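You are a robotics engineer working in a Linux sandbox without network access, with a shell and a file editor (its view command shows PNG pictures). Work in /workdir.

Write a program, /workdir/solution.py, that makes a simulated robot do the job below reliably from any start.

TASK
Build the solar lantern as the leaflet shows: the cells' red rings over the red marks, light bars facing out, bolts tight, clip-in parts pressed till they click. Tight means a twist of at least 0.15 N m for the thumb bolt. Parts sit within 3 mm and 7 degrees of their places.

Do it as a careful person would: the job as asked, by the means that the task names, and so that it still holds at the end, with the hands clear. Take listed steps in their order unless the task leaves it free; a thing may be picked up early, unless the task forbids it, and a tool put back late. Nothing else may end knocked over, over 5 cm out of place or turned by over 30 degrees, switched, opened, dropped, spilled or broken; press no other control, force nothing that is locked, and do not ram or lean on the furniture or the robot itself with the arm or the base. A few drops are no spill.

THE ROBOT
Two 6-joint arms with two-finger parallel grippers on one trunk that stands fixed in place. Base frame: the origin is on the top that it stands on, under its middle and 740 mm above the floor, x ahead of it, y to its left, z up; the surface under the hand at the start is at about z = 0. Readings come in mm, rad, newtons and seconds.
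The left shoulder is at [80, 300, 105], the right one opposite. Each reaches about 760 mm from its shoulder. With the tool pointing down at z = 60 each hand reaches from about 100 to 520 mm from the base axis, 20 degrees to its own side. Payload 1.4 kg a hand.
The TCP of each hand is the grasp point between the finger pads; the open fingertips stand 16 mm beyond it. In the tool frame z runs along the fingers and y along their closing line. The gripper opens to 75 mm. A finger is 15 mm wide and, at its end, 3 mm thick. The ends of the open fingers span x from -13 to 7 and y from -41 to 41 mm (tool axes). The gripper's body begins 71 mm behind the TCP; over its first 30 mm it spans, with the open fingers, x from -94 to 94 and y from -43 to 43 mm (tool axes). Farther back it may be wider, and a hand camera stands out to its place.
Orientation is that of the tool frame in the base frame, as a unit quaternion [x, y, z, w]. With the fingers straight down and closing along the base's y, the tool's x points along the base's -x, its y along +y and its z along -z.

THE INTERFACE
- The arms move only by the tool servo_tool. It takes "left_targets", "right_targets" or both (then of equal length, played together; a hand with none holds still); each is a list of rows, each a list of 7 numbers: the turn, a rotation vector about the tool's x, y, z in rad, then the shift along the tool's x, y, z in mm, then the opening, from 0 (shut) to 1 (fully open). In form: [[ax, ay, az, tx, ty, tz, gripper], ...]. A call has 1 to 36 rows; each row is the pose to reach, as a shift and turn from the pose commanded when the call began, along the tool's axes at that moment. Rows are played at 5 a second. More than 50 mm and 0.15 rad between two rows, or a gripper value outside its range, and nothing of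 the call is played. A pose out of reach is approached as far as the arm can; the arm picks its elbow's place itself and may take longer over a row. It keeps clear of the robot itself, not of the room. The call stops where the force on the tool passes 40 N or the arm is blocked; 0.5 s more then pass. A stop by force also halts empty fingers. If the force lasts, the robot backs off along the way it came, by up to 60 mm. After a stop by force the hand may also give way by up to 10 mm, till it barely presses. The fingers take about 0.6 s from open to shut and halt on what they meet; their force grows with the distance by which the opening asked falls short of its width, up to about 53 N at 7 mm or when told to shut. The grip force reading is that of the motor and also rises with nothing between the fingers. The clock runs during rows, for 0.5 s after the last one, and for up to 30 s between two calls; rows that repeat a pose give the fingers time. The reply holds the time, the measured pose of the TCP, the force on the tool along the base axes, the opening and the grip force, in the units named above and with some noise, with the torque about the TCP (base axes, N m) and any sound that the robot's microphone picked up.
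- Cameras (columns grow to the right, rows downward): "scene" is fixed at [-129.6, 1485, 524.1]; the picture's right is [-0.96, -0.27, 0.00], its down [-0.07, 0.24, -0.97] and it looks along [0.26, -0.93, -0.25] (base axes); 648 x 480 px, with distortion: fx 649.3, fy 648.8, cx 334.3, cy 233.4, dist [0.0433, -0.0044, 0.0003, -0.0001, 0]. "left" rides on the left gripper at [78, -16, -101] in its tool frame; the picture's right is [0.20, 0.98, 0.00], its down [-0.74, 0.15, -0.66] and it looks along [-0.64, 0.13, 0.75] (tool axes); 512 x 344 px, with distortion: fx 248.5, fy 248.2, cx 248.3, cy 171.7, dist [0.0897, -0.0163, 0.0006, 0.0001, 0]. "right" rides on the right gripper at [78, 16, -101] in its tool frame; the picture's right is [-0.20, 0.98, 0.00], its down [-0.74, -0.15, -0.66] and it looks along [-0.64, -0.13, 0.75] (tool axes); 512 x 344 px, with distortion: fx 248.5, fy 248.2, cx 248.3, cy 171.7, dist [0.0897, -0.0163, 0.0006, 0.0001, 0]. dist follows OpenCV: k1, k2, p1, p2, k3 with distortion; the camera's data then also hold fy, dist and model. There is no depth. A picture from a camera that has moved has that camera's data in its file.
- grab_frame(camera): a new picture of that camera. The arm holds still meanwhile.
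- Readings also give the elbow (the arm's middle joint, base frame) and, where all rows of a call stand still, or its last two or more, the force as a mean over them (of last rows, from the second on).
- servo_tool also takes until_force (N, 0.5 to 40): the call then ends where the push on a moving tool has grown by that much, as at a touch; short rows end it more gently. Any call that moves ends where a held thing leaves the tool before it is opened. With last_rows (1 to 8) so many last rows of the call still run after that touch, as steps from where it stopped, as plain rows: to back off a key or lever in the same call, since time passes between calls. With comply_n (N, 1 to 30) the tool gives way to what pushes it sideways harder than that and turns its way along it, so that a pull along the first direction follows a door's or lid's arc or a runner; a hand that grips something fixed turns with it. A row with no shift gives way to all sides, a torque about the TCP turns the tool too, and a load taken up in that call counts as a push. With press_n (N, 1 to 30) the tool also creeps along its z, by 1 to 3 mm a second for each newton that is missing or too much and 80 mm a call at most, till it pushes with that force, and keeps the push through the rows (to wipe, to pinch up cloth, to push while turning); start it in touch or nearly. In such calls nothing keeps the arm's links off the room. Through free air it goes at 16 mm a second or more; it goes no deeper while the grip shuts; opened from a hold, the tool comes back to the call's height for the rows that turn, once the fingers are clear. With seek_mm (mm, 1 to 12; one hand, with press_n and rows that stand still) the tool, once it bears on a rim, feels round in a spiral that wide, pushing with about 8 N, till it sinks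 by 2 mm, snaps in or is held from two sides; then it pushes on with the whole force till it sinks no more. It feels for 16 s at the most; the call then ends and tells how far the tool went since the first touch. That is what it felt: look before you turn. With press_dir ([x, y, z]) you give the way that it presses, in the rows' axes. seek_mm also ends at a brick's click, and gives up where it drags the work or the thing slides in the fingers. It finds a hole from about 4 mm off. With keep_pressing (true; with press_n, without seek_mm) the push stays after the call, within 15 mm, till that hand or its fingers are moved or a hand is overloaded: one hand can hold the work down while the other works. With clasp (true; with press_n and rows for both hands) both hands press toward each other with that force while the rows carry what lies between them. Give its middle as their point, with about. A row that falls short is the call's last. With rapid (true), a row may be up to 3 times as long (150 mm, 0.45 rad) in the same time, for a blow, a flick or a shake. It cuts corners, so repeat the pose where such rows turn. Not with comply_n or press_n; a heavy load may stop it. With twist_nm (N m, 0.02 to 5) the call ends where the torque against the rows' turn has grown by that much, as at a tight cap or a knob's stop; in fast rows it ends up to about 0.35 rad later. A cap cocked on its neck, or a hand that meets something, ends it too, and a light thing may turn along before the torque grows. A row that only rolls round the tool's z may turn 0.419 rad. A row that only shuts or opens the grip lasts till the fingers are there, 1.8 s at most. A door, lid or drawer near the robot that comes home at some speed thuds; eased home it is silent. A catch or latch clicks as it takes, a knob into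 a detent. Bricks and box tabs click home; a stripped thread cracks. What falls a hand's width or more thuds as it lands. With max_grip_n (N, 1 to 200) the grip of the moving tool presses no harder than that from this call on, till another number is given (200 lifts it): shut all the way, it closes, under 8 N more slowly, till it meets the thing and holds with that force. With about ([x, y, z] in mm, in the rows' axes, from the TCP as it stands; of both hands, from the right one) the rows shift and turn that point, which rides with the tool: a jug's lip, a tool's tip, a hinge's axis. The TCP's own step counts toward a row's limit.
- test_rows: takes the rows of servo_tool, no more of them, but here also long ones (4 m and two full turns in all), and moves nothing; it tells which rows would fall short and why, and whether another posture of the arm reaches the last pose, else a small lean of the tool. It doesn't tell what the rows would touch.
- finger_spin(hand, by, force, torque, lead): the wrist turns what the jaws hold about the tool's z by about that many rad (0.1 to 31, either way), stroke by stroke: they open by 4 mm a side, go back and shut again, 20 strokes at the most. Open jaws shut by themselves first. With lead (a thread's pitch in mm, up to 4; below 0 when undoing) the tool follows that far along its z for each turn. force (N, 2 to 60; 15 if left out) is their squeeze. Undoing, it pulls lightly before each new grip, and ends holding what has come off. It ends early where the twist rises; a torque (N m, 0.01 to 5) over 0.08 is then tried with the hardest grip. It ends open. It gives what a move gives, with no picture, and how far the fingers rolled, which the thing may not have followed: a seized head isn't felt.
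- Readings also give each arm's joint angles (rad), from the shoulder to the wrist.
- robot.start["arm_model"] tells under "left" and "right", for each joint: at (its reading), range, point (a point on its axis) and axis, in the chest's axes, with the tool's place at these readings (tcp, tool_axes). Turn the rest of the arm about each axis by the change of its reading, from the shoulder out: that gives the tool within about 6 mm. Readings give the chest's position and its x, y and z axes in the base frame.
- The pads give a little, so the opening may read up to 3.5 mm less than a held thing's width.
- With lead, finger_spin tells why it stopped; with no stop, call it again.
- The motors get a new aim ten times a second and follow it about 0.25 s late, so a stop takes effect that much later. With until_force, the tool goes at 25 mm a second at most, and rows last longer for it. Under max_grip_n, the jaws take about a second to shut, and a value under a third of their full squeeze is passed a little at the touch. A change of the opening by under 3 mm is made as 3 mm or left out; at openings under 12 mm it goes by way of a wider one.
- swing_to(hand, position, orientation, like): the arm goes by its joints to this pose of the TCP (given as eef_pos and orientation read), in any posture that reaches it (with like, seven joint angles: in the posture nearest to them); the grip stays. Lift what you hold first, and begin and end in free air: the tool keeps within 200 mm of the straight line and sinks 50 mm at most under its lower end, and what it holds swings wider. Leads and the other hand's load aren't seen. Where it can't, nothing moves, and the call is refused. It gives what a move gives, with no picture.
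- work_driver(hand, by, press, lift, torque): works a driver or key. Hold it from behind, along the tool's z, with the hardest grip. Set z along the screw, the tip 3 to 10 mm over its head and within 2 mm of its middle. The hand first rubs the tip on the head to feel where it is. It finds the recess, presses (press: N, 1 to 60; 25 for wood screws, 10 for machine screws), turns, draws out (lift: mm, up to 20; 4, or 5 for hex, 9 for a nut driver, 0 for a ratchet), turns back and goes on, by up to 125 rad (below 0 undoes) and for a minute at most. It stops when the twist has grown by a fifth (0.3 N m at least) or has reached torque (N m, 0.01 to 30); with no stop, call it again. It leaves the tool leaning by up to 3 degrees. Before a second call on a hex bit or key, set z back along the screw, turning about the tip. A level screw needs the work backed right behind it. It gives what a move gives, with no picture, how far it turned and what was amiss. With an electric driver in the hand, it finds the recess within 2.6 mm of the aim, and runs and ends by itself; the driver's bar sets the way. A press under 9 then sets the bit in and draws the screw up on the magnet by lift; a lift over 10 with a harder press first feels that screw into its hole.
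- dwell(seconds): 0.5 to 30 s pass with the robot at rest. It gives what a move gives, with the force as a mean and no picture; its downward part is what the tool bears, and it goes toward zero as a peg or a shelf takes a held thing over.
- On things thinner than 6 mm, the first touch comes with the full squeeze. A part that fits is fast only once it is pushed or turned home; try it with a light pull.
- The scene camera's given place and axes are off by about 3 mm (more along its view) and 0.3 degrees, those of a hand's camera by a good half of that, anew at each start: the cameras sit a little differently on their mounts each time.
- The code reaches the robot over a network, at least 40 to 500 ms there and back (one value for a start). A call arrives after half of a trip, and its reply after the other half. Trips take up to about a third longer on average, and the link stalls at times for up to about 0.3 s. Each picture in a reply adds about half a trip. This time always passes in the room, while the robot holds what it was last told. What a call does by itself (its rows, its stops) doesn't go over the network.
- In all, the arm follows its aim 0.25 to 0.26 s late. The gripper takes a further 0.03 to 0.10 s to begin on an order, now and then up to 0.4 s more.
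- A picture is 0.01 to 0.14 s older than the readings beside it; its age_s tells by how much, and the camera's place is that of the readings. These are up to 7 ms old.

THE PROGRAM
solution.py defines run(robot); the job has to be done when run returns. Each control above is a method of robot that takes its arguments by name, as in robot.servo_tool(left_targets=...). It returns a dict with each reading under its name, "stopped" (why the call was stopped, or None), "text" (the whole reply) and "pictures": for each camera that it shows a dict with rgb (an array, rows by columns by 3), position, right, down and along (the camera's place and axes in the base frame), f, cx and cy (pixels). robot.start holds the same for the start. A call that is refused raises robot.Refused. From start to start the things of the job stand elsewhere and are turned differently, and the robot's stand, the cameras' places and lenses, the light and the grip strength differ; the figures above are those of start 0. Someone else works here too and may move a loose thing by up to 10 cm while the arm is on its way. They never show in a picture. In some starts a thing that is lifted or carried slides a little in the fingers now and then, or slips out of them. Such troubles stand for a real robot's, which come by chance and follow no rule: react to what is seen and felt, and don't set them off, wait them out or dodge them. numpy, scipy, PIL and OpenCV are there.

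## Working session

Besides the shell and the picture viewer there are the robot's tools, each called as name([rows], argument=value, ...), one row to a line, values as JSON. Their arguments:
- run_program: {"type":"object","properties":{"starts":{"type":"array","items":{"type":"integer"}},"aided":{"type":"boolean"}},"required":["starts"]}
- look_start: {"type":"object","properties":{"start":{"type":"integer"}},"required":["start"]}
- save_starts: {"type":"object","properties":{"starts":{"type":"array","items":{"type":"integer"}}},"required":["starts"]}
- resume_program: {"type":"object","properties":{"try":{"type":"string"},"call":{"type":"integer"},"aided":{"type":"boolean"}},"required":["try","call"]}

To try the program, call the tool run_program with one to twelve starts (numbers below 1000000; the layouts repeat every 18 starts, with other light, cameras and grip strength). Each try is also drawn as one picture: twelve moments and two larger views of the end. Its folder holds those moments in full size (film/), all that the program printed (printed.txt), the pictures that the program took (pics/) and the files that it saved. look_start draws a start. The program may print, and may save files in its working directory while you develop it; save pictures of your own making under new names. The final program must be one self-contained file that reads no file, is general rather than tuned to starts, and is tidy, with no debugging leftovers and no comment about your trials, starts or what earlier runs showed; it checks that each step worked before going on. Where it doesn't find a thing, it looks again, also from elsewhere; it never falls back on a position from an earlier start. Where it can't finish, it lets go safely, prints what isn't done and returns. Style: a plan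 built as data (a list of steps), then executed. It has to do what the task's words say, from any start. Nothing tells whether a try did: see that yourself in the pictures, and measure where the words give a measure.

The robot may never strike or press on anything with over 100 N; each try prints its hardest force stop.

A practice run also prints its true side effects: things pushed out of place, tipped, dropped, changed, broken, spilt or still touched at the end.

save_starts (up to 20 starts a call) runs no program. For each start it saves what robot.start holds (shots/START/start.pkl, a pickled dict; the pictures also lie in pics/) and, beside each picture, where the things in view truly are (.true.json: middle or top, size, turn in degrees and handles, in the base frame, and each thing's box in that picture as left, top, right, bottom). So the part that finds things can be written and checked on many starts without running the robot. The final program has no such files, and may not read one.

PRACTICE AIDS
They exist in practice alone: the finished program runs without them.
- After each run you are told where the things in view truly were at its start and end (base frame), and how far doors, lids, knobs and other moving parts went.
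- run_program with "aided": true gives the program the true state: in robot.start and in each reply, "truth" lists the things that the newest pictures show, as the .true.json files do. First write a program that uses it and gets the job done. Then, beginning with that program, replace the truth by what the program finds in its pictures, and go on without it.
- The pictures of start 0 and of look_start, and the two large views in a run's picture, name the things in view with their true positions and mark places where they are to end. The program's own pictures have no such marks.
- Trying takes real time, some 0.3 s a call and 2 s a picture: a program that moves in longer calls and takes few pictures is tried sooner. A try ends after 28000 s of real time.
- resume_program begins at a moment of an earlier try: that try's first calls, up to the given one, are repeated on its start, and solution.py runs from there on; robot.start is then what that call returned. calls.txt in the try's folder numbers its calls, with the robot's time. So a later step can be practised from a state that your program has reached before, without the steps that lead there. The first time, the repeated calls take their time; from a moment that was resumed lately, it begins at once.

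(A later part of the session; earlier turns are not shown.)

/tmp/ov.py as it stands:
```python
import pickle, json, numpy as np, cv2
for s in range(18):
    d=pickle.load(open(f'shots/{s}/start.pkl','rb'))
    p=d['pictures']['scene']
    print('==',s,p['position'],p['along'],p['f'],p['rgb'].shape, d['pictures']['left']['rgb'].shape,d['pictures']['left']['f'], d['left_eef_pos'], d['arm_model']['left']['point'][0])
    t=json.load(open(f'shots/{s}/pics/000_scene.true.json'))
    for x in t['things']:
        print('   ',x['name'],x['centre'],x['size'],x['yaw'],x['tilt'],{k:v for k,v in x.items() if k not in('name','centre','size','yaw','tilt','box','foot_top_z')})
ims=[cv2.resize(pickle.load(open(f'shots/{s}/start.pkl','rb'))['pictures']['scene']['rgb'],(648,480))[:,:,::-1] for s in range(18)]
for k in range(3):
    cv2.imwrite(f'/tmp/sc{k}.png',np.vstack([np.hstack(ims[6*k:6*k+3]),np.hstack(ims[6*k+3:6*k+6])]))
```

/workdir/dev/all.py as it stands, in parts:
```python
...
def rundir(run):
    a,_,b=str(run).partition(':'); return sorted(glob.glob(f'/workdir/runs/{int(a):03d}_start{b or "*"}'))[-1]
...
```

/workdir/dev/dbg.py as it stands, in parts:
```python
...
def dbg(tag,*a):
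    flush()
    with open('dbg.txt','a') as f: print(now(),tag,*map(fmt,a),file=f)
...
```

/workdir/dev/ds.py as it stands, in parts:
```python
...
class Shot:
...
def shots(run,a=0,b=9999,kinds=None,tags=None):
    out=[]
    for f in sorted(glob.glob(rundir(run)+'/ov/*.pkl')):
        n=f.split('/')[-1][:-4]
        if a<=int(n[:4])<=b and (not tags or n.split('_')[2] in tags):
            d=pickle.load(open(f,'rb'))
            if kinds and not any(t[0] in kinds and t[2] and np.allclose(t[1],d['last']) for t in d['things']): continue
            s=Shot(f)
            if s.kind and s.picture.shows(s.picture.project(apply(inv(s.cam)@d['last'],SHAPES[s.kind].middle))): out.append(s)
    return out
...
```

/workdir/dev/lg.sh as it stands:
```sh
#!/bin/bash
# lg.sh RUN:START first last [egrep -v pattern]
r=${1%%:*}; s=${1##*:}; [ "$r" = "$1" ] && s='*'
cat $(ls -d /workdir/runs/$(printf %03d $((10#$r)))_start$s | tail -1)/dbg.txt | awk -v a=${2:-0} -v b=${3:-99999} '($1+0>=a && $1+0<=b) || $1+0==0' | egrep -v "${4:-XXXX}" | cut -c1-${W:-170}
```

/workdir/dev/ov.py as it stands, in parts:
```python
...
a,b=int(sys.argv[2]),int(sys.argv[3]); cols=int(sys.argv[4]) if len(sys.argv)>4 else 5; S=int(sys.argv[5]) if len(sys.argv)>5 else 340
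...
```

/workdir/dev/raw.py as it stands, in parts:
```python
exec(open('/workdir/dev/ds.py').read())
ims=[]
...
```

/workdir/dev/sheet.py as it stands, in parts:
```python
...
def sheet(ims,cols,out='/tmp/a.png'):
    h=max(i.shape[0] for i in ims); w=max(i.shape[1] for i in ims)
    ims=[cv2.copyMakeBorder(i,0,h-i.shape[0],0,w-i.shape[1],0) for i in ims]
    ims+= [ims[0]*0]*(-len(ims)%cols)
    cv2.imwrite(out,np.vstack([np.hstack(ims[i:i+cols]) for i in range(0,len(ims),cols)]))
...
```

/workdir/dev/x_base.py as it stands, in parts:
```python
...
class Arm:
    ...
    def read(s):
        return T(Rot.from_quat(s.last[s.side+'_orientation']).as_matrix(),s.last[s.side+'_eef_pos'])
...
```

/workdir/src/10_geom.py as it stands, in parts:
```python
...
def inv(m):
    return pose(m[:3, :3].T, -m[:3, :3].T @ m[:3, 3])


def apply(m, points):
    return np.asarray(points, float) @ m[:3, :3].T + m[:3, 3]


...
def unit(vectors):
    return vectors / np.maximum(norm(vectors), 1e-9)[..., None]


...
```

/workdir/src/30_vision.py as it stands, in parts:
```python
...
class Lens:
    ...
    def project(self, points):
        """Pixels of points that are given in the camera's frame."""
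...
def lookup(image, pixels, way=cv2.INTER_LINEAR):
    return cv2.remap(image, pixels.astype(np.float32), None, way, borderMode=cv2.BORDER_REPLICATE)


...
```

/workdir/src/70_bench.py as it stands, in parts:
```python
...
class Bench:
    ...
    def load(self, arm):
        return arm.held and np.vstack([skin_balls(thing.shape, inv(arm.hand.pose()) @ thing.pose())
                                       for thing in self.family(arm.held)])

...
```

run_program(starts=[9,11,12,13,14,15,16,17,1,2], aided=true)

```text
start 9: the program ran to its end; ended at 1269 s after 585 calls; force stops 0; side effects: none; picture: runs/026_start9/film.png
truly, at the start (base frame, mm): lantern foot middle [365.0, 296.0, 10.0], turned 157.0 degrees; dimmer board middle [265.0, 494.0, 37.0], turned -90.0 degrees; lantern deck middle [416.0, 613.0, 20.0], turned -82.0 degrees; lamp core middle [173.0, 419.0, 19.0], turned -19.0 degrees; light bar middle [322.0, 132.0, 29.0], turned -64.0 degrees; light bar middle [340.0, 94.0, 29.0], turned -64.0 degrees; light bar middle [359.0, 56.0, 29.0], turned -64.0 degrees; light bar middle [378.0, 19.0, 29.0], turned -64.0 degrees; lantern globe middle [136.0, 41.0, 37.0], turned 23.0 degrees; mirror disc middle [222.0, 124.0, 9.0], turned 48.0 degrees; lantern pillar middle [458.0, 192.0, 54.0], turned -92.0 degrees; lantern pillar middle [456.0, 144.0, 54.0], turned -92.0 degrees; lantern roof middle [558.0, 497.0, 8.0], turned -70.0 degrees; lantern cell middle [251.0, 570.0, 16.0], turned -90.0 degrees; lantern cell middle [287.0, 570.0, 16.0], turned 90.0 degrees; dimmer knob middle [401.0, 441.0, 8.0], turned 94.0 degrees
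truly, at the end (base frame, mm): lantern foot middle [178.0, -85.0, 10.0], turned 81.0 degrees; lantern deck middle [178.0, -85.0, 35.0], turned 81.0 degrees; lantern globe middle [178.0, -85.0, 72.0], turned -23.0 degrees; mirror disc middle [178.0, -84.0, 109.0], turned -172.0 degrees; lantern pillar middle [168.0, -145.0, 79.0], turned -175.0 degrees; lantern pillar middle [187.0, -26.0, 79.0], turned -130.0 degrees; lantern roof middle [558.0, 497.0, 8.0], turned -70.0 degrees; dimmer knob middle [184.0, -47.0, 44.0], turned -95.0 degrees; thumb bolt middle [455.0, 93.0, 74.0], turned -92.0 degrees; thumb bolt middle [454.0, 42.0, 74.0], turned -92.0 degrees; wide solar panel middle [335.0, 570.0, 22.0], turned -90.0 degrees; lantern handle middle [123.0, 562.0, 7.0], turned -166.0 degrees; lantern parts holder middle [297.0, 517.0, 10.0], turned -90.0 degrees; reflector cup middle [459.0, -326.0, 38.0], turned -90.0 degrees; torch lens middle [459.0, -376.0, 26.0], turned -90.0 degrees; push button middle [421.0, -267.0, 19.0], turned -90.0 degrees
deck: the deck lies the other way round; trying again
deck: the deck lies the other way round; trying again
deck: the deck is not where it was; trying again
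Stopped: no hand can bring the roof to its place
Not done: roof, thumb bolt 1, thumb bolt 2, tightening thumb bolt 1, tightening thumb bolt 2, solar panel, handle

start 11: the program ran to its end; ended at 1012 s after 547 calls; force stops 0; side effects: none; picture: runs/026_start11/film.png
truly, at the start (base frame, mm): lantern foot middle [290.0, 21.0, 10.0], turned 1.0 degrees; dimmer board middle [265.0, 206.0, 37.0], turned -87.0 degrees; lantern deck middle [422.0, 198.0, 20.0], turned -90.0 degrees; lamp core middle [415.0, 85.0, 19.0], turned -52.0 degrees; light bar middle [337.0, -159.0, 29.0], turned -90.0 degrees; light bar middle [336.0, -201.0, 29.0], turned -90.0 degrees; light bar middle [336.0, -243.0, 29.0], turned -90.0 degrees; light bar middle [336.0, -285.0, 29.0], turned -90.0 degrees; lantern globe middle [106.0, -71.0, 37.0], turned 133.0 degrees; mirror disc middle [186.0, -317.0, 9.0], turned -113.0 degrees; lantern pillar middle [447.0, -80.0, 54.0], turned -84.0 degrees; lantern pillar middle [452.0, -128.0, 54.0], turned -84.0 degrees; lantern roof middle [507.0, 214.0, 8.0], turned -92.0 degrees; lantern cell middle [247.0, 281.0, 16.0], turned -87.0 degrees; lantern cell middle [283.0, 283.0, 16.0], turned 93.0 degrees; dimmer knob middle [382.0, -55.0, 8.0], turned -15.0 degrees
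truly, at the end (base frame, mm): lantern foot middle [299.0, 17.0, 10.0], turned 159.0 degrees; lantern deck middle [299.0, 17.0, 35.0], turned 159.0 degrees; lamp core middle [299.0, 17.0, 59.0], turned -111.0 degrees; light bar middle [496.0, -337.0, 2.0], turned -95.0 degrees; light bar middle [336.0, -244.0, 29.0], turned -90.0 degrees; light bar middle [336.0, -286.0, 29.0], turned -90.0 degrees; lantern globe middle [106.0, -71.0, 37.0], turned 133.0 degrees; mirror disc middle [186.0, -317.0, 9.0], turned -113.0 degrees; lantern pillar middle [447.0, -80.0, 54.0], turned -84.0 degrees; lantern pillar middle [452.0, -128.0, 54.0], turned -84.0 degrees; lantern roof middle [507.0, 214.0, 8.0], turned -92.0 degrees; port stopper middle [334.0, 4.0, 37.0], turned 159.0 degrees; thumb bolt middle [458.0, -178.0, 74.0], turned -84.0 degrees; thumb bolt middle [463.0, -230.0, 74.0], turned -84.0 degrees; lantern handle middle [229.0, -147.0, 7.0], turned -97.0 degrees; green torch shell middle [358.0, -401.0, 11.0], turned -2.0 degrees
light bar 2: the bar does not go in; trying again
light bar 2: the bar does not go in; trying again
light bar 2: the bar does not go in; trying again
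light bar 2: the bar is not where it was; trying again
Stopped: no hand can bring the bar to its place
Not done: light bar 2, light bar 3, light bar 4, globe, mirror disc, pillar 1, pillar 2, roof, thumb bolt 1, thumb bolt 2, tightening thumb bolt 1, tightening thumb bolt 2, solar panel, handle

start 12: the program ran to its end; ended at 1546 s after 761 calls; force stops 0; side effects: none; picture: runs/026_start12/film.png
truly, at the start (base frame, mm): lantern foot middle [146.0, -64.0, 10.0], turned -12.0 degrees; lantern deck middle [389.0, 233.0, 20.0], turned -93.0 degrees; lamp core middle [191.0, -210.0, 19.0], turned -125.0 degrees; light bar middle [341.0, -167.0, 29.0], turned -111.0 degrees; light bar middle [325.0, -206.0, 29.0], turned -111.0 degrees; light bar middle [310.0, -245.0, 29.0], turned -111.0 degrees; light bar middle [295.0, -285.0, 29.0], turned -111.0 degrees; lantern globe middle [223.0, 29.0, 37.0], turned 175.0 degrees; mirror disc middle [326.0, -69.0, 9.0], turned -158.0 degrees; lantern pillar middle [447.0, -134.0, 54.0], turned -88.0 degrees; lantern pillar middle [448.0, -182.0, 54.0], turned -88.0 degrees; lantern roof middle [499.0, 228.0, 8.0], turned -89.0 degrees; lantern cell middle [218.0, 294.0, 16.0], turned -91.0 degrees; lantern cell middle [254.0, 294.0, 16.0], turned 89.0 degrees; dimmer knob middle [311.0, -5.0, 8.0], turned -97.0 degrees; thumb bolt middle [451.0, -233.0, 74.0], turned -88.0 degrees
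truly, at the end (base frame, mm): lantern foot middle [139.0, -82.0, 10.0], turned -99.0 degrees; lantern deck middle [139.0, -82.0, 35.0], turned -99.0 degrees; lamp core middle [139.0, -82.0, 59.0], turned -9.0 degrees; light bar middle [129.0, -79.0, 70.0], turned -99.0 degrees; light bar middle [141.0, -71.0, 70.0], turned 170.0 degrees; lantern globe middle [139.0, -82.0, 72.0], turned 131.0 degrees; mirror disc middle [138.0, -83.0, 109.0], turned -91.0 degrees; lantern pillar middle [149.0, -23.0, 79.0], turned -9.0 degrees; lantern pillar middle [130.0, -141.0, 79.0], turned -69.0 degrees; lantern roof middle [139.0, -82.0, 126.0], turned -99.0 degrees; dimmer knob middle [133.0, -120.0, 44.0], turned -113.0 degrees; port stopper middle [145.0, -45.0, 37.0], turned 81.0 degrees; thumb bolt middle [149.0, -23.0, 81.0], turned 96.0 degrees; thumb bolt middle [130.0, -141.0, 81.0], turned 65.0 degrees; wide solar panel middle [139.0, -82.0, 133.0], turned -99.0 degrees; lantern handle middle [139.0, -82.0, 150.0], turned 81.0 degrees
light bar 2: the bar does not lie in the fingers as planned; trying again
The lantern is built.

start 13: the program ran to its end; ended at 1734 s after 850 calls; force stops 0; side effects: none; picture: runs/026_start13/film.png
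truly, at the start (base frame, mm): lantern foot middle [275.0, 298.0, 10.0], turned -97.0 degrees; dimmer board middle [220.0, 474.0, 37.0], turned -91.0 degrees; lantern deck middle [376.0, 469.0, 20.0], turned -92.0 degrees; lamp core middle [141.0, 108.0, 19.0], turned -8.0 degrees; light bar middle [307.0, 113.0, 29.0], turned -88.0 degrees; light bar middle [308.0, 72.0, 29.0], turned -88.0 degrees; light bar middle [310.0, 30.0, 29.0], turned -88.0 degrees; light bar middle [311.0, -12.0, 29.0], turned -88.0 degrees; lantern globe middle [171.0, 207.0, 37.0], turned -83.0 degrees; mirror disc middle [130.0, -29.0, 9.0], turned -23.0 degrees; lantern pillar middle [429.0, 207.0, 54.0], turned -86.0 degrees; lantern pillar middle [432.0, 159.0, 54.0], turned -86.0 degrees; lantern roof middle [453.0, 442.0, 8.0], turned -92.0 degrees; dimmer knob middle [174.0, 357.0, 8.0], turned 76.0 degrees; port stopper middle [247.0, 184.0, 6.0], turned -180.0 degrees; thumb bolt middle [437.0, 109.0, 74.0], turned -86.0 degrees
truly, at the end (base frame, mm): lantern foot middle [204.0, -52.0, 10.0], turned 58.0 degrees; lantern deck middle [204.0, -52.0, 35.0], turned 58.0 degrees; lamp core middle [203.0, -52.0, 59.0], turned -32.0 degrees; light bar middle [209.0, -42.0, 70.0], turned 148.0 degrees; light bar middle [193.0, -46.0, 70.0], turned -122.0 degrees; light bar middle [197.0, -61.0, 70.0], turned -32.0 degrees; lantern globe middle [204.0, -52.0, 72.0], turned -42.0 degrees; mirror disc middle [203.0, -52.0, 109.0], turned -169.0 degrees; lantern pillar middle [171.0, -103.0, 79.0], turned 163.0 degrees; lantern pillar middle [236.0, -2.0, 79.0], turned -122.0 degrees; lantern roof middle [204.0, -53.0, 126.0], turned 58.0 degrees; dimmer knob middle [224.0,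 -20.0, 44.0], turned 42.0 degrees; port stopper middle [183.0, -84.0, 37.0], turned 59.0 degrees; thumb bolt middle [172.0, -103.0, 81.0], turned -47.0 degrees; thumb bolt middle [236.0, -1.0, 81.0], turned -16.0 degrees; wide solar panel middle [204.0, -53.0, 133.0], turned 57.0 degrees
port stopper: the stopper does not lie in the fingers as planned; trying again
port stopper: the stopper does not lie in the fingers as planned; trying again
The lantern is built.

start 14: the program ran to its end; ended at 2213 s after 894 calls; force stops 0; side effects: none; picture: runs/026_start14/film.png
truly, at the start (base frame, mm): lantern foot middle [276.0, -85.0, 10.0], turned -88.0 degrees; dimmer board middle [265.0, 94.0, 37.0], turned -90.0 degrees; lantern deck middle [421.0, 63.0, 20.0], turned 82.0 degrees; light bar middle [380.0, -188.0, 29.0], turned -101.0 degrees; light bar middle [372.0, -229.0, 29.0], turned -101.0 degrees; light bar middle [364.0, -271.0, 29.0], turned -101.0 degrees; light bar middle [356.0, -312.0, 29.0], turned -101.0 degrees; lantern globe middle [381.0, -90.0, 37.0], turned -120.0 degrees; mirror disc middle [235.0, -408.0, 9.0], turned 85.0 degrees; lantern pillar middle [458.0, -252.0, 54.0], turned -78.0 degrees; lantern pillar middle [468.0, -299.0, 54.0], turned -78.0 degrees; lantern roof middle [506.0, 65.0, 8.0], turned -92.0 degrees; lantern cell middle [251.0, 170.0, 16.0], turned -90.0 degrees; lantern cell middle [287.0, 170.0, 16.0], turned 90.0 degrees; dimmer knob middle [145.0, 121.0, 8.0], turned 102.0 degrees; port stopper middle [237.0, -190.0, 6.0], turned 135.0 degrees
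truly, at the end (base frame, mm): lantern foot middle [245.0, -61.0, 10.0], turned 59.0 degrees; lantern deck middle [245.0, -61.0, 35.0], turned 59.0 degrees; lamp core middle [246.0, -61.0, 59.0], turned -31.0 degrees; light bar middle [251.0, -52.0, 70.0], turned 149.0 degrees; light bar middle [236.0, -56.0, 70.0], turned -121.0 degrees; lantern globe middle [246.0, -61.0, 72.0], turned -143.0 degrees; mirror disc middle [246.0, -61.0, 109.0], turned 52.0 degrees; lantern pillar middle [214.0, -113.0, 79.0], turned -29.0 degrees; lantern pillar middle [276.0, -10.0, 79.0], turned -34.0 degrees; lantern roof middle [245.0, -61.0, 126.0], turned 59.0 degrees; dimmer knob middle [265.0, -28.0, 44.0], turned -146.0 degrees; port stopper middle [226.0, -94.0, 37.0], turned 60.0 degrees; thumb bolt middle [215.0, -112.0, 81.0], turned 43.0 degrees; thumb bolt middle [276.0, -9.0, 81.0], turned 105.0 degrees; wide solar panel middle [243.0, -63.0, 135.0], turned 58.0 degrees; lantern handle middle [123.0, -24.0, 7.0], turned -60.0 degrees
roof: the roof is not where it was; trying again
solar panel: the panel does not sit right; trying again
solar panel: the fingers did not get hold of the panel; trying again
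Stopped: the panel is not to be found
Not done: solar panel, handle

start 15: the program ran to its end; ended at 1455 s after 788 calls; force stops 0; side effects: none; picture: runs/026_start15/film.png
truly, at the start (base frame, mm): lantern foot middle [366.0, 94.0, 10.0], turned -130.0 degrees; dimmer board middle [182.0, 273.0, 37.0], turned -100.0 degrees; lantern deck middle [418.0, 275.0, 20.0], turned -91.0 degrees; lamp core middle [466.0, 91.0, 19.0], turned 10.0 degrees; light bar middle [320.0, -43.0, 29.0], turned -77.0 degrees; light bar middle [329.0, -84.0, 29.0], turned -77.0 degrees; light bar middle [339.0, -125.0, 29.0], turned -77.0 degrees; light bar middle [348.0, -166.0, 29.0], turned -77.0 degrees; lantern globe middle [245.0, -67.0, 37.0], turned -6.0 degrees; mirror disc middle [115.0, -147.0, 9.0], turned -176.0 degrees; lantern pillar middle [476.0, -52.0, 54.0], turned -101.0 degrees; lantern pillar middle [467.0, -99.0, 54.0], turned -101.0 degrees; lantern roof middle [501.0, 274.0, 8.0], turned -92.0 degrees; lantern cell middle [217.0, 344.0, 16.0], turned 80.0 degrees; dimmer knob middle [513.0, 89.0, 8.0], turned -18.0 degrees; port stopper middle [234.0, 446.0, 6.0], turned -38.0 degrees
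truly, at the end (base frame, mm): lantern foot middle [287.0, 87.0, 10.0], turned 101.0 degrees; lantern deck middle [287.0, 87.0, 35.0], turned 101.0 degrees; lamp core middle [286.0, 88.0, 59.0], turned -79.0 degrees; light bar middle [284.0, 99.0, 70.0], turned -169.0 degrees; light bar middle [276.0, 85.0, 70.0], turned -79.0 degrees; light bar middle [289.0, 77.0, 70.0], turned 11.0 degrees; lantern globe middle [286.0, 88.0, 72.0], turned -18.0 degrees; mirror disc middle [286.0, 88.0, 109.0], turned -131.0 degrees; lantern pillar middle [298.0, 29.0, 79.0], turned -49.0 degrees; lantern pillar middle [275.0, 146.0, 79.0], turned -116.0 degrees; lantern roof middle [287.0, 87.0, 126.0], turned 101.0 degrees; dimmer knob middle [279.0, 124.0, 44.0], turned -97.0 degrees; port stopper middle [294.0, 50.0, 37.0], turned 101.0 degrees; thumb bolt middle [299.0, 28.0, 81.0], turned 55.0 degrees; thumb bolt middle [275.0, 146.0, 81.0], turned -8.0 degrees; wide solar panel middle [287.0, 87.0, 133.0], turned 102.0 degrees
The lantern is built.

start 16: the program ran to its end; ended at 1410 s after 752 calls; force stops 0; side effects: none; picture: runs/026_start16/film.png
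truly, at the start (base frame, mm): lantern foot middle [175.0, -73.0, 10.0], turned -174.0 degrees; dimmer board middle [191.0, 209.0, 37.0], turned -105.0 degrees; lantern deck middle [415.0, 234.0, 20.0], turned -95.0 degrees; lamp core middle [273.0, -263.0, 19.0], turned -112.0 degrees; light bar middle [359.0, -146.0, 29.0], turned -102.0 degrees; light bar middle [351.0, -188.0, 29.0], turned -102.0 degrees; light bar middle [342.0, -229.0, 29.0], turned -102.0 degrees; light bar middle [334.0, -270.0, 29.0], turned -102.0 degrees; lantern globe middle [317.0, -59.0, 37.0], turned 169.0 degrees; mirror disc middle [599.0, -262.0, 9.0], turned 169.0 degrees; lantern pillar middle [484.0, -82.0, 54.0], turned -85.0 degrees; lantern pillar middle [488.0, -130.0, 54.0], turned -85.0 degrees; lantern roof middle [502.0, 172.0, 8.0], turned -92.0 degrees; lantern cell middle [198.0, 286.0, 16.0], turned -105.0 degrees; lantern cell middle [233.0, 276.0, 16.0], turned 75.0 degrees; dimmer knob middle [420.0, -283.0, 8.0], turned 27.0 degrees
truly, at the end (base frame, mm): lantern foot middle [185.0, -47.0, 10.0], turned 79.0 degrees; lantern deck middle [185.0, -46.0, 35.0], turned 79.0 degrees; lamp core middle [184.0, -46.0, 59.0], turned -10.0 degrees; light bar middle [173.0, -45.0, 70.0], turned -100.0 degrees; light bar middle [186.0, -35.0, 70.0], turned 169.0 degrees; lantern globe middle [184.0, -46.0, 72.0], turned 131.0 degrees; mirror disc middle [184.0, -46.0, 109.0], turned -143.0 degrees; lantern pillar middle [173.0, -105.0, 79.0], turned -26.0 degrees; lantern pillar middle [196.0, 13.0, 79.0], turned 107.0 degrees; lantern roof middle [184.0, -46.0, 126.0], turned -101.0 degrees; dimmer knob middle [191.0, -10.0, 44.0], turned -174.0 degrees; port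 stopper middle [178.0, -84.0, 37.0], turned -101.0 degrees; thumb bolt middle [174.0, -106.0, 81.0], turned 15.0 degrees; thumb bolt middle [196.0, 12.0, 81.0], turned 64.0 degrees; wide solar panel middle [184.0, -46.0, 133.0], turned 79.0 degrees; lantern handle middle [184.0, -46.0, 150.0], turned 79.0 degrees
The lantern is built.

start 17: the program ran to its end; ended at 1321 s after 679 calls; force stops 0; side effects: none; picture: runs/026_start17/film.png
truly, at the start (base frame, mm): lantern foot middle [201.0, -207.0, 10.0], turned -10.0 degrees; lantern deck middle [454.0, 147.0, 20.0], turned -72.0 degrees; lamp core middle [419.0, -80.0, 19.0], turned -97.0 degrees; light bar middle [332.0, -235.0, 29.0], turned -85.0 degrees; light bar middle [335.0, -277.0, 29.0], turned -85.0 degrees; light bar middle [338.0, -319.0, 29.0], turned -85.0 degrees; light bar middle [342.0, -361.0, 29.0], turned -85.0 degrees; lantern globe middle [320.0, -93.0, 37.0], turned -108.0 degrees; mirror disc middle [205.0, -114.0, 9.0], turned 180.0 degrees; lantern pillar middle [457.0, -200.0, 54.0], turned -91.0 degrees; lantern pillar middle [456.0, -248.0, 54.0], turned -91.0 degrees; lantern roof middle [488.0, -76.0, 8.0], turned -92.0 degrees; lantern cell middle [251.0, 170.0, 16.0], turned -90.0 degrees; lantern cell middle [287.0, 170.0, 16.0], turned 90.0 degrees; dimmer knob middle [258.0, -66.0, 8.0], turned -113.0 degrees; port stopper middle [146.0, -88.0, 6.0], turned 79.0 degrees
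truly, at the end (base frame, mm): lantern foot middle [139.0, 93.0, 10.0], turned 21.0 degrees; lantern deck middle [139.0, 93.0, 35.0], turned 22.0 degrees; lamp core middle [138.0, 93.0, 59.0], turned 22.0 degrees; light bar middle [149.0, 98.0, 70.0], turned 112.0 degrees; light bar middle [134.0, 103.0, 70.0], turned -158.0 degrees; light bar middle [129.0, 89.0, 70.0], turned -68.0 degrees; lantern globe middle [139.0, 93.0, 72.0], turned -120.0 degrees; mirror disc middle [139.0, 93.0, 109.0], turned 52.0 degrees; lantern pillar middle [83.0, 71.0, 79.0], turned 22.0 degrees; lantern pillar middle [195.0, 115.0, 79.0], turned 111.0 degrees; lantern roof middle [488.0, -76.0, 8.0], turned -92.0 degrees; dimmer knob middle [174.0, 107.0, 44.0], turned -103.0 degrees; port stopper middle [103.0, 79.0, 37.0], turned -158.0 degrees; thumb bolt middle [456.0, -299.0, 74.0], turned -91.0 degrees; thumb bolt middle [454.0, -351.0, 74.0], turned -91.0 degrees; wide solar panel middle [335.0, 169.0, 22.0], turned -90.0 degrees
port stopper: the fingers did not get hold of the stopper; trying again
port stopper: the fingers did not get hold of the stopper; trying again
port stopper: the fingers did not get hold of the stopper; trying again
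Stopped: no hand can bring the roof to its place
Not done: roof, thumb bolt 1, thumb bolt 2, tightening thumb bolt 1, tightening thumb bolt 2, solar panel, handle

start 1: the program ran to its end; ended at 1629 s after 760 calls; force stops 0; side effects: none; picture: runs/026_start1/film.png
truly, at the start (base frame, mm): lantern foot middle [282.0, -100.0, 10.0], turned 101.0 degrees; dimmer board middle [260.0, 216.0, 37.0], turned -95.0 degrees; lantern deck middle [423.0, 264.0, 20.0], turned -80.0 degrees; light bar middle [367.0, -120.0, 29.0], turned -90.0 degrees; light bar middle [367.0, -162.0, 29.0], turned -90.0 degrees; light bar middle [367.0, -204.0, 29.0], turned -90.0 degrees; light bar middle [367.0, -246.0, 29.0], turned -90.0 degrees; lantern globe middle [155.0, 73.0, 37.0], turned 25.0 degrees; mirror disc middle [359.0, -319.0, 9.0], turned 177.0 degrees; lantern pillar middle [437.0, -100.0, 54.0], turned -80.0 degrees; lantern pillar middle [445.0, -147.0, 54.0], turned -80.0 degrees; lantern roof middle [510.0, 188.0, 8.0], turned -92.0 degrees; lantern cell middle [252.0, 293.0, 16.0], turned -95.0 degrees; lantern cell middle [288.0, 290.0, 16.0], turned 85.0 degrees; dimmer knob middle [277.0, -280.0, 8.0], turned 42.0 degrees; port stopper middle [208.0, -18.0, 6.0], turned -86.0 degrees
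truly, at the end (base frame, mm): lantern foot middle [389.0, 21.0, 10.0], turned 161.0 degrees; lantern deck middle [390.0, 21.0, 35.0], turned 161.0 degrees; lamp core middle [389.0, 21.0, 59.0], turned 161.0 degrees; light bar middle [392.0, 31.0, 70.0], turned 161.0 degrees; light bar middle [378.0, 24.0, 70.0], turned -109.0 degrees; lantern globe middle [390.0, 21.0, 72.0], turned 119.0 degrees; mirror disc middle [390.0, 21.0, 109.0], turned -2.0 degrees; lantern pillar middle [446.0, 2.0, 79.0], turned -34.0 degrees; lantern pillar middle [333.0, 40.0, 79.0], turned -105.0 degrees; lantern roof middle [389.0, 21.0, 126.0], turned -19.0 degrees; dimmer knob middle [353.0, 33.0, 44.0], turned -102.0 degrees; port stopper middle [426.0, 9.0, 37.0], turned 161.0 degrees; thumb bolt middle [446.0, 2.0, 81.0], turned 151.0 degrees; thumb bolt middle [332.0, 40.0, 81.0], turned 90.0 degrees; wide solar panel middle [389.0, 21.0, 133.0], turned 161.0 degrees; lantern handle middle [389.0, 21.0, 150.0], turned 161.0 degrees
The lantern is built.

start 2: the program ran to its end; ended at 599 s after 278 calls; force stops 0; side effects: none; picture: runs/026_start2/film.png
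truly, at the start (base frame, mm): lantern foot middle [380.0, 12.0, 10.0], turned 96.0 degrees; dimmer board middle [232.0, 219.0, 37.0], turned -92.0 degrees; lantern deck middle [382.0, 273.0, 20.0], turned -90.0 degrees; light bar middle [404.0, -160.0, 29.0], turned -90.0 degrees; light bar middle [404.0, -202.0, 29.0], turned -90.0 degrees; light bar middle [404.0, -244.0, 29.0], turned -90.0 degrees; light bar middle [404.0, -286.0, 29.0], turned -90.0 degrees; lantern globe middle [233.0, -179.0, 37.0], turned 76.0 degrees; mirror disc middle [332.0, -315.0, 9.0], turned 169.0 degrees; lantern pillar middle [492.0, -113.0, 54.0], turned -91.0 degrees; lantern pillar middle [491.0, -161.0, 54.0], turned -91.0 degrees; lantern roof middle [501.0, 150.0, 8.0], turned -88.0 degrees; lantern cell middle [221.0, 296.0, 16.0], turned -92.0 degrees; lantern cell middle [257.0, 294.0, 16.0], turned 88.0 degrees; dimmer knob middle [446.0, 21.0, 8.0], turned 119.0 degrees; port stopper middle [269.0, 85.0, 6.0], turned -17.0 degrees
truly, at the end (base frame, mm): lantern foot middle [382.0, -36.0, 10.0], turned -19.0 degrees; lantern deck middle [411.0, 216.0, 20.0], turned 61.0 degrees; lamp core middle [239.0, -283.0, 19.0], turned -25.0 degrees; light bar middle [404.0, -202.0, 29.0], turned -90.0 degrees; light bar middle [404.0, -244.0, 29.0], turned -90.0 degrees; light bar middle [404.0, -286.0, 29.0], turned -90.0 degrees; lantern globe middle [233.0, -179.0, 37.0], turned 76.0 degrees; mirror disc middle [332.0, -315.0, 9.0], turned 169.0 degrees; lantern roof middle [501.0, 150.0, 8.0], turned -88.0 degrees; lantern cell middle [369.0, -44.0, 14.0], turned -20.0 degrees; lantern cell middle [376.0, -23.0, 14.0], turned -19.0 degrees; dimmer knob middle [446.0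, 21.0, 8.0], turned 119.0 degrees; port stopper middle [269.0, 85.0, 6.0], turned -17.0 degrees; thumb bolt middle [492.0, -212.0, 74.0], turned -91.0 degrees; thumb bolt middle [491.0, -264.0, 74.0], turned -91.0 degrees; wide solar panel middle [305.0, 292.0, 22.0], turned -92.0 degrees
deck: the deck does not lie in the fingers as planned; trying again
deck: the deck lies the other way round; trying again
deck: the lantern is not where it was; trying again
deck: the lantern is not where it was; trying again
deck: the lantern is not where it was; trying again
deck: the deck does not lie in the fingers as planned; trying again
deck: the deck lies the other way round; trying again
deck: the lantern is not where it was; trying again
deck: the lantern is not where it was; trying again
Stopped: deck failed time after time
Not done: deck, port stopper, dimmer knob, lamp core, light bar 1, light bar 2, light bar 3, light bar 4, globe, mirror disc, pillar 1, pillar 2, roof, thumb bolt 1, thumb bolt 2, tightening thumb bolt 1, tightening thumb bolt 2, solar panel, handle
```

```bash
cd /workdir; W=190 dev/lg.sh 26:2 130 215 | head -70
```

```text
132 peck [0. 0.] -> [-0. -0.1 1.1 -0. -0. -0.1] lowest 1.50
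132 release [-0. -0.1 1.1 -0. -0. -0.1]
134 push 8 [1.1 1.6 -2.2]
138 see l foot 0.56 [1. 3.1 0.1 0.1 0.1 0.3]; board 0.72 [0.4 -0.6 0.4 0.8 -0.4 1.7]
139 see r foot 0.59 [-0.7 -1.9 -0.  0.1 -0. -0.4]; board 0.70
139 misfit [0.63 0.27]  true [418.0, -49.0, 29.0] yaw -19.0 tilt 0 (belief [410.1 -56.3 29. ] -18) on foot [38.3 -0.6 29. ]
139 STATE before deck t=698 cpu=119
139 take deck left c3.4 w56 | lean 18 x0 o74 c0.9 | lean 18 x0 o68 c0.8 true [382.0, 273.0, 20.0] yaw -90.0 tilt 0 (belief [375. 265.7 19.5] -91) on foot [-100.6 292.2  20. ]
142 see l deck 0.70 [-1.1 2.3 1.5 0.1 -0.  0.4]
148 see l deck 0.65
148 held w 55.8 true [381.0, 273.0, 39.0] yaw -90.0 tilt 0 (belief [374.6 265.9 39.8] -90) on foot [-101.5 291.8  39. ]
152 see r foot 0.69 [-1.5 0.3 0.3 -0.1 0.  0.6]; deck 0.72
153 see l deck 0.64
153 lead deck 0.08 True 
154 SETBACK the deck does not lie in the fingers as planned
154 STATE before deck t=725 cpu=122
154 put aside left deck
154 lay down left c1.0 w56 | - | lean 18 x0 o68 c1.0 [401.7 325.8 20.8]
156 see l deck 0.60
162 see l deck 0.66 [-0.4 -0.4 1.  0.1 0.2 0.2]
162 relay deck True
162 take deck left c3.0 w56 | lean 0 x0 o74 c0.7 | lean 0 x0 o68 c0.7 true [409.0, 337.0, 20.0] yaw 61.0 tilt 0 (belief [403.8 330.1 19.5] -120) on foot [-95.9 361.5 20. ]
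164 see l deck 0.67 [-0.4 -1.1 -0.1 -0.  0.  0.2]
164 lead deck 0.17 True 
164 SETBACK the deck lies the other way round
164 STATE before deck t=745 cpu=127
164 take deck left c4.0 w56 | lean 36 x0 o74 c1.3 | lean 36 x0 o68 c1.0 true [409.0, 337.0, 20.0] yaw 61.0 tilt 0 (belief [403.4 330.5 19.5] 60) on foot [-95.9 361.5 20. ]
166 see l deck 0.53 [0.6 -1.  0.9 0. -0.1 -0.1]
175 see l deck 0.46
175 held w 55.8 true [410.0, 336.0, 40.0] yaw 61.0 tilt 1 (belief [403.7 330.3 40.7] 60) on foot [-94.6 360.8 40. ]
179 see l foot 0.30; foot 0.22
179 SETBACK the lantern is not where it was
179 STATE before deck t=765 cpu=130
179 LOCATE foot [373. -42.6 10.1] true [382.0, -36.0, 10.0] yaw -19.0 tilt 0 (belief [373. -42.6 10.1] -19)
181 find foot True true [382.0, -36.0, 10.0] yaw -19.0 tilt 0 (belief [374.3 -44.2 10. ] -20) [-0. 0. 1.]
189 find foot True true [382.0, -36.0, 10.0] yaw -19.0 tilt 0 (belief [371.9 -44.2 10. ] -20) [-0. -0. 1.]
191 find foot True true [382.0, -36.0, 10.0] yaw -19.0 tilt 0 (belief [371.7 -43.9 10. ] -20) [-0. -0. 1.]
191 lead foot 0.00 False [[14.40 -11.10] [14.40 11.10]]
195 see l foot 0.41; foot 0.40
195 SETBACK the lantern is not where it was
195 STATE before deck t=862 cpu=157
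195 LOCATE foot [371.7 -43.9 10. ] true [382.0, -36.0, 10.0] yaw -19.0 tilt 0 (belief [371.7 -43.9 10. ] -20)
199 find foot True true [382.0, -36.0, 10.0] yaw -19.0 tilt 0 (belief [371.8 -43.7 10. ] -20) [-0. 0. 1.]
201 find foot True true [382.0, -36.0, 10.0] yaw -19.0 tilt 0 (belief [372.8 -43.6 10. ] -20) [-0. -0. 1.]
201 lead foot 0.00 False [[14.40 -11.10] [14.40 11.10]]
205 see l foot 0.32; foot 0.00
205 SETBACK the lantern is not where it was
205 STATE before deck t=923 cpu=173
205 LOCATE foot [372.8 -43.6 10. ] true [382.0, -36.0, 10.0] yaw -19.0 tilt 0 (belief [372.8 -43.6 10. ] -20)
209 find foot True true [382.0, -36.0, 10.0] yaw -19.0 tilt 0 (belief [371.7 -43.1 10. ] -20) [0. -0. 1.]
211 find foot True true [382.0, -36.0, 10.0] yaw -19.0 tilt 0 (belief [372.2 -43.5 10. ] -20) [-0. -0. 1.]
211 lead foot 0.00 False [[14.40 -11.10] [14.40 11.10]]
211 put aside left deck
211 lay down left c3.8 w56 | - | lean 36 x0 o68 c3.8 [401.1 264.9 18.1]
213 see l deck 0.45
```

```bash
cd /workdir; python3 dev/ov.py 26:2 142 205 4 400 full 2>&1 | tail -3; python3 - <<'P'
import cv2
im=cv2.imread('/tmp/a.png'); print(im.shape)
P
```

```text
(1200, 1600, 3)
```

View /tmp/a.png

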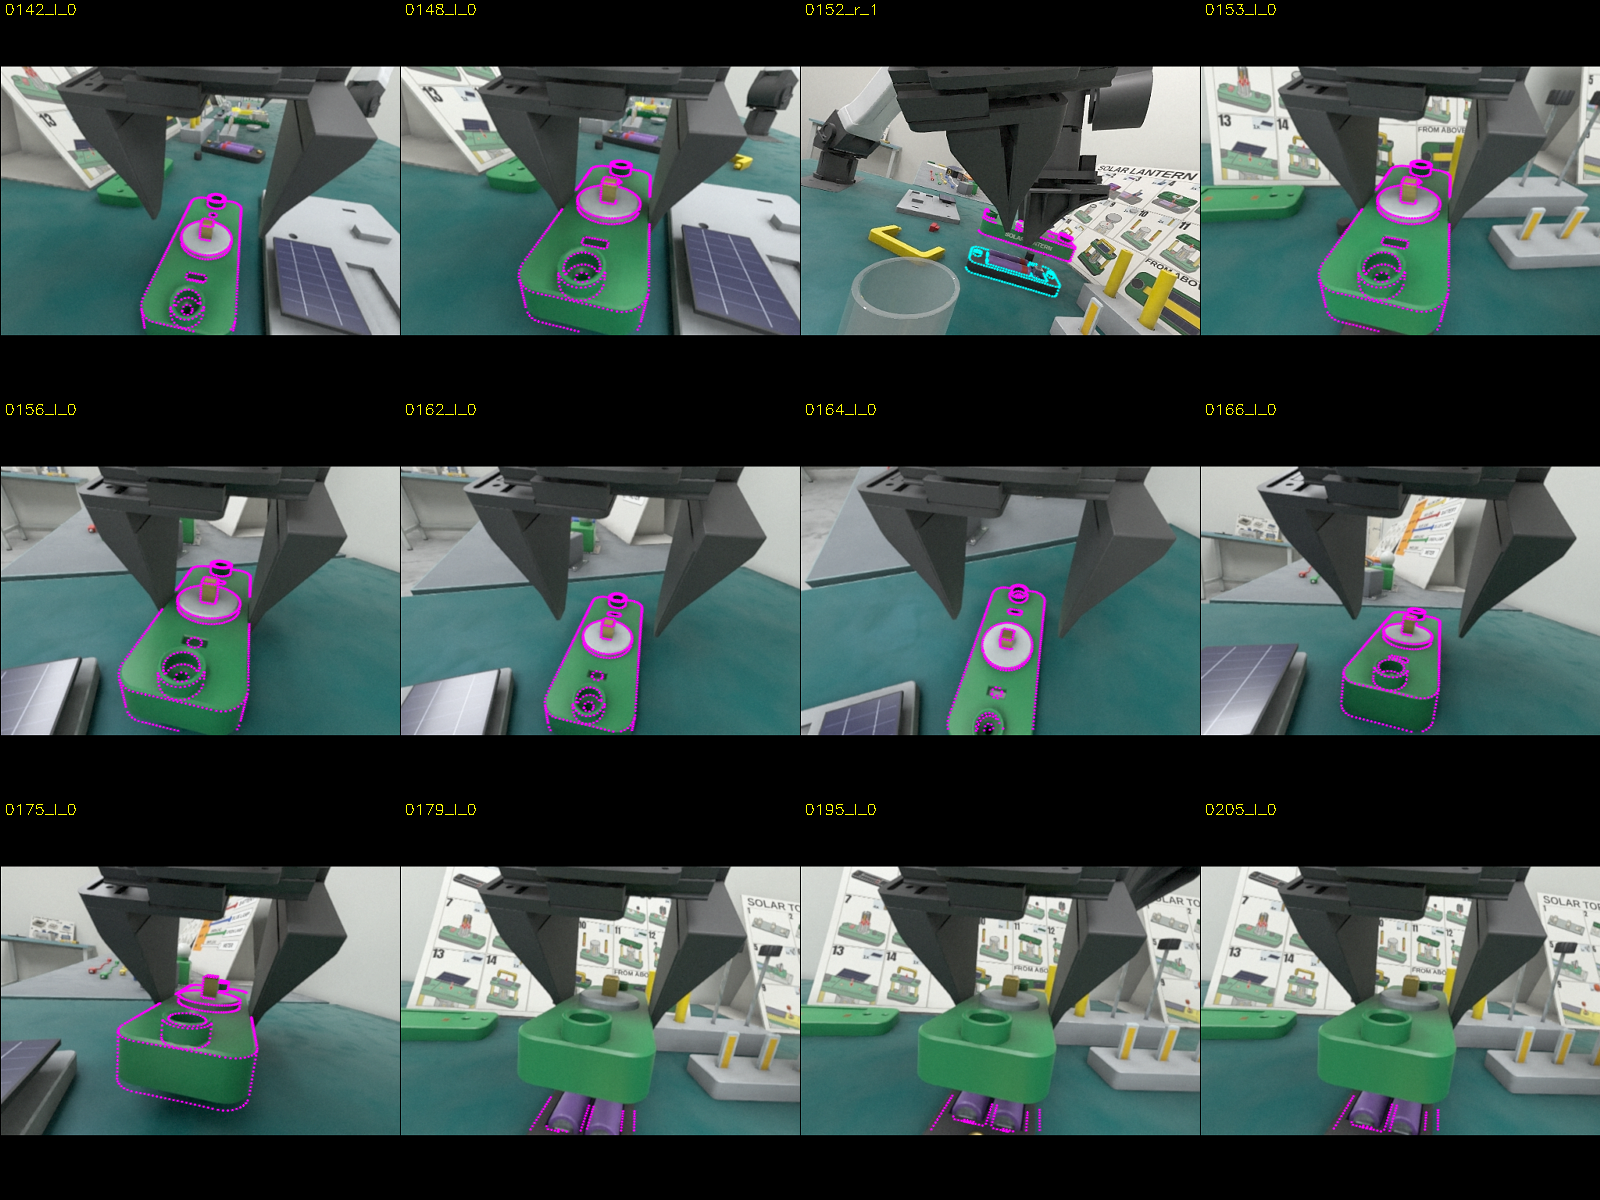

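```bash
cd /workdir; cat > /tmp/t10.py <<'P'
exec(open('/workdir/dev/ds.py').read())
out=[];S=[]
for run in ['26:%d'%s for s in (2,9,11,12,13,14,15,16,17,1)]+['24:%d'%s for s in (0,7)]:
    d=rundir(run); L=open(d+'/dbg.txt').read().split('\n')
    a=[int(l.split()[0]) for l in L if 'before deck' in l]; z=[int(l.split()[0]) for l in L if 'before port' in l]
    if not a: continue
    n=0
    for f in sorted(glob.glob(d+'/ov/*.pkl')):
        c=int(f.split('/')[-1][:4])
        if not a[0]<c<(z[0] if z else a[0]+30): continue
        D=pickle.load(open(f,'rb')); T=[t for t in D['things'] if t[0]=='deck' and t[2]]
        if not T or n>5: continue
        s=Shot(f); n+=1; ims=[]
        for x in (-38,38):
            g=np.stack(np.meshgrid(np.linspace(-13,13,104),np.linspace(-8,8,64)),-1); P=np.dstack([x+g[...,1],g[...,0],20.4+0*g[...,0]])
            px=s.picture.project(apply(inv(s.cam)@T[0][1],P.reshape(-1,3))).reshape(64,104,2); ims.append(lookup(s.picture.rgb,px,cv2.INTER_CUBIC))
        e=unit(apply(inv(T[0][1]),s.cam[:3,3])-(0,0,20))
        im=(255*(np.clip(np.vstack(ims),0,255)/255)**0.7)[...,::-1].astype(np.uint8).copy(); cv2.putText(im,f'{run[3:]}:{c} {np.degrees(np.arcsin(e[2])):.0f}',(2,10),0,0.35,(0,255,255),1); out.append(im)
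sheet(out,12)
P
python3 /tmp/t10.py
```

```text
(no output)
```

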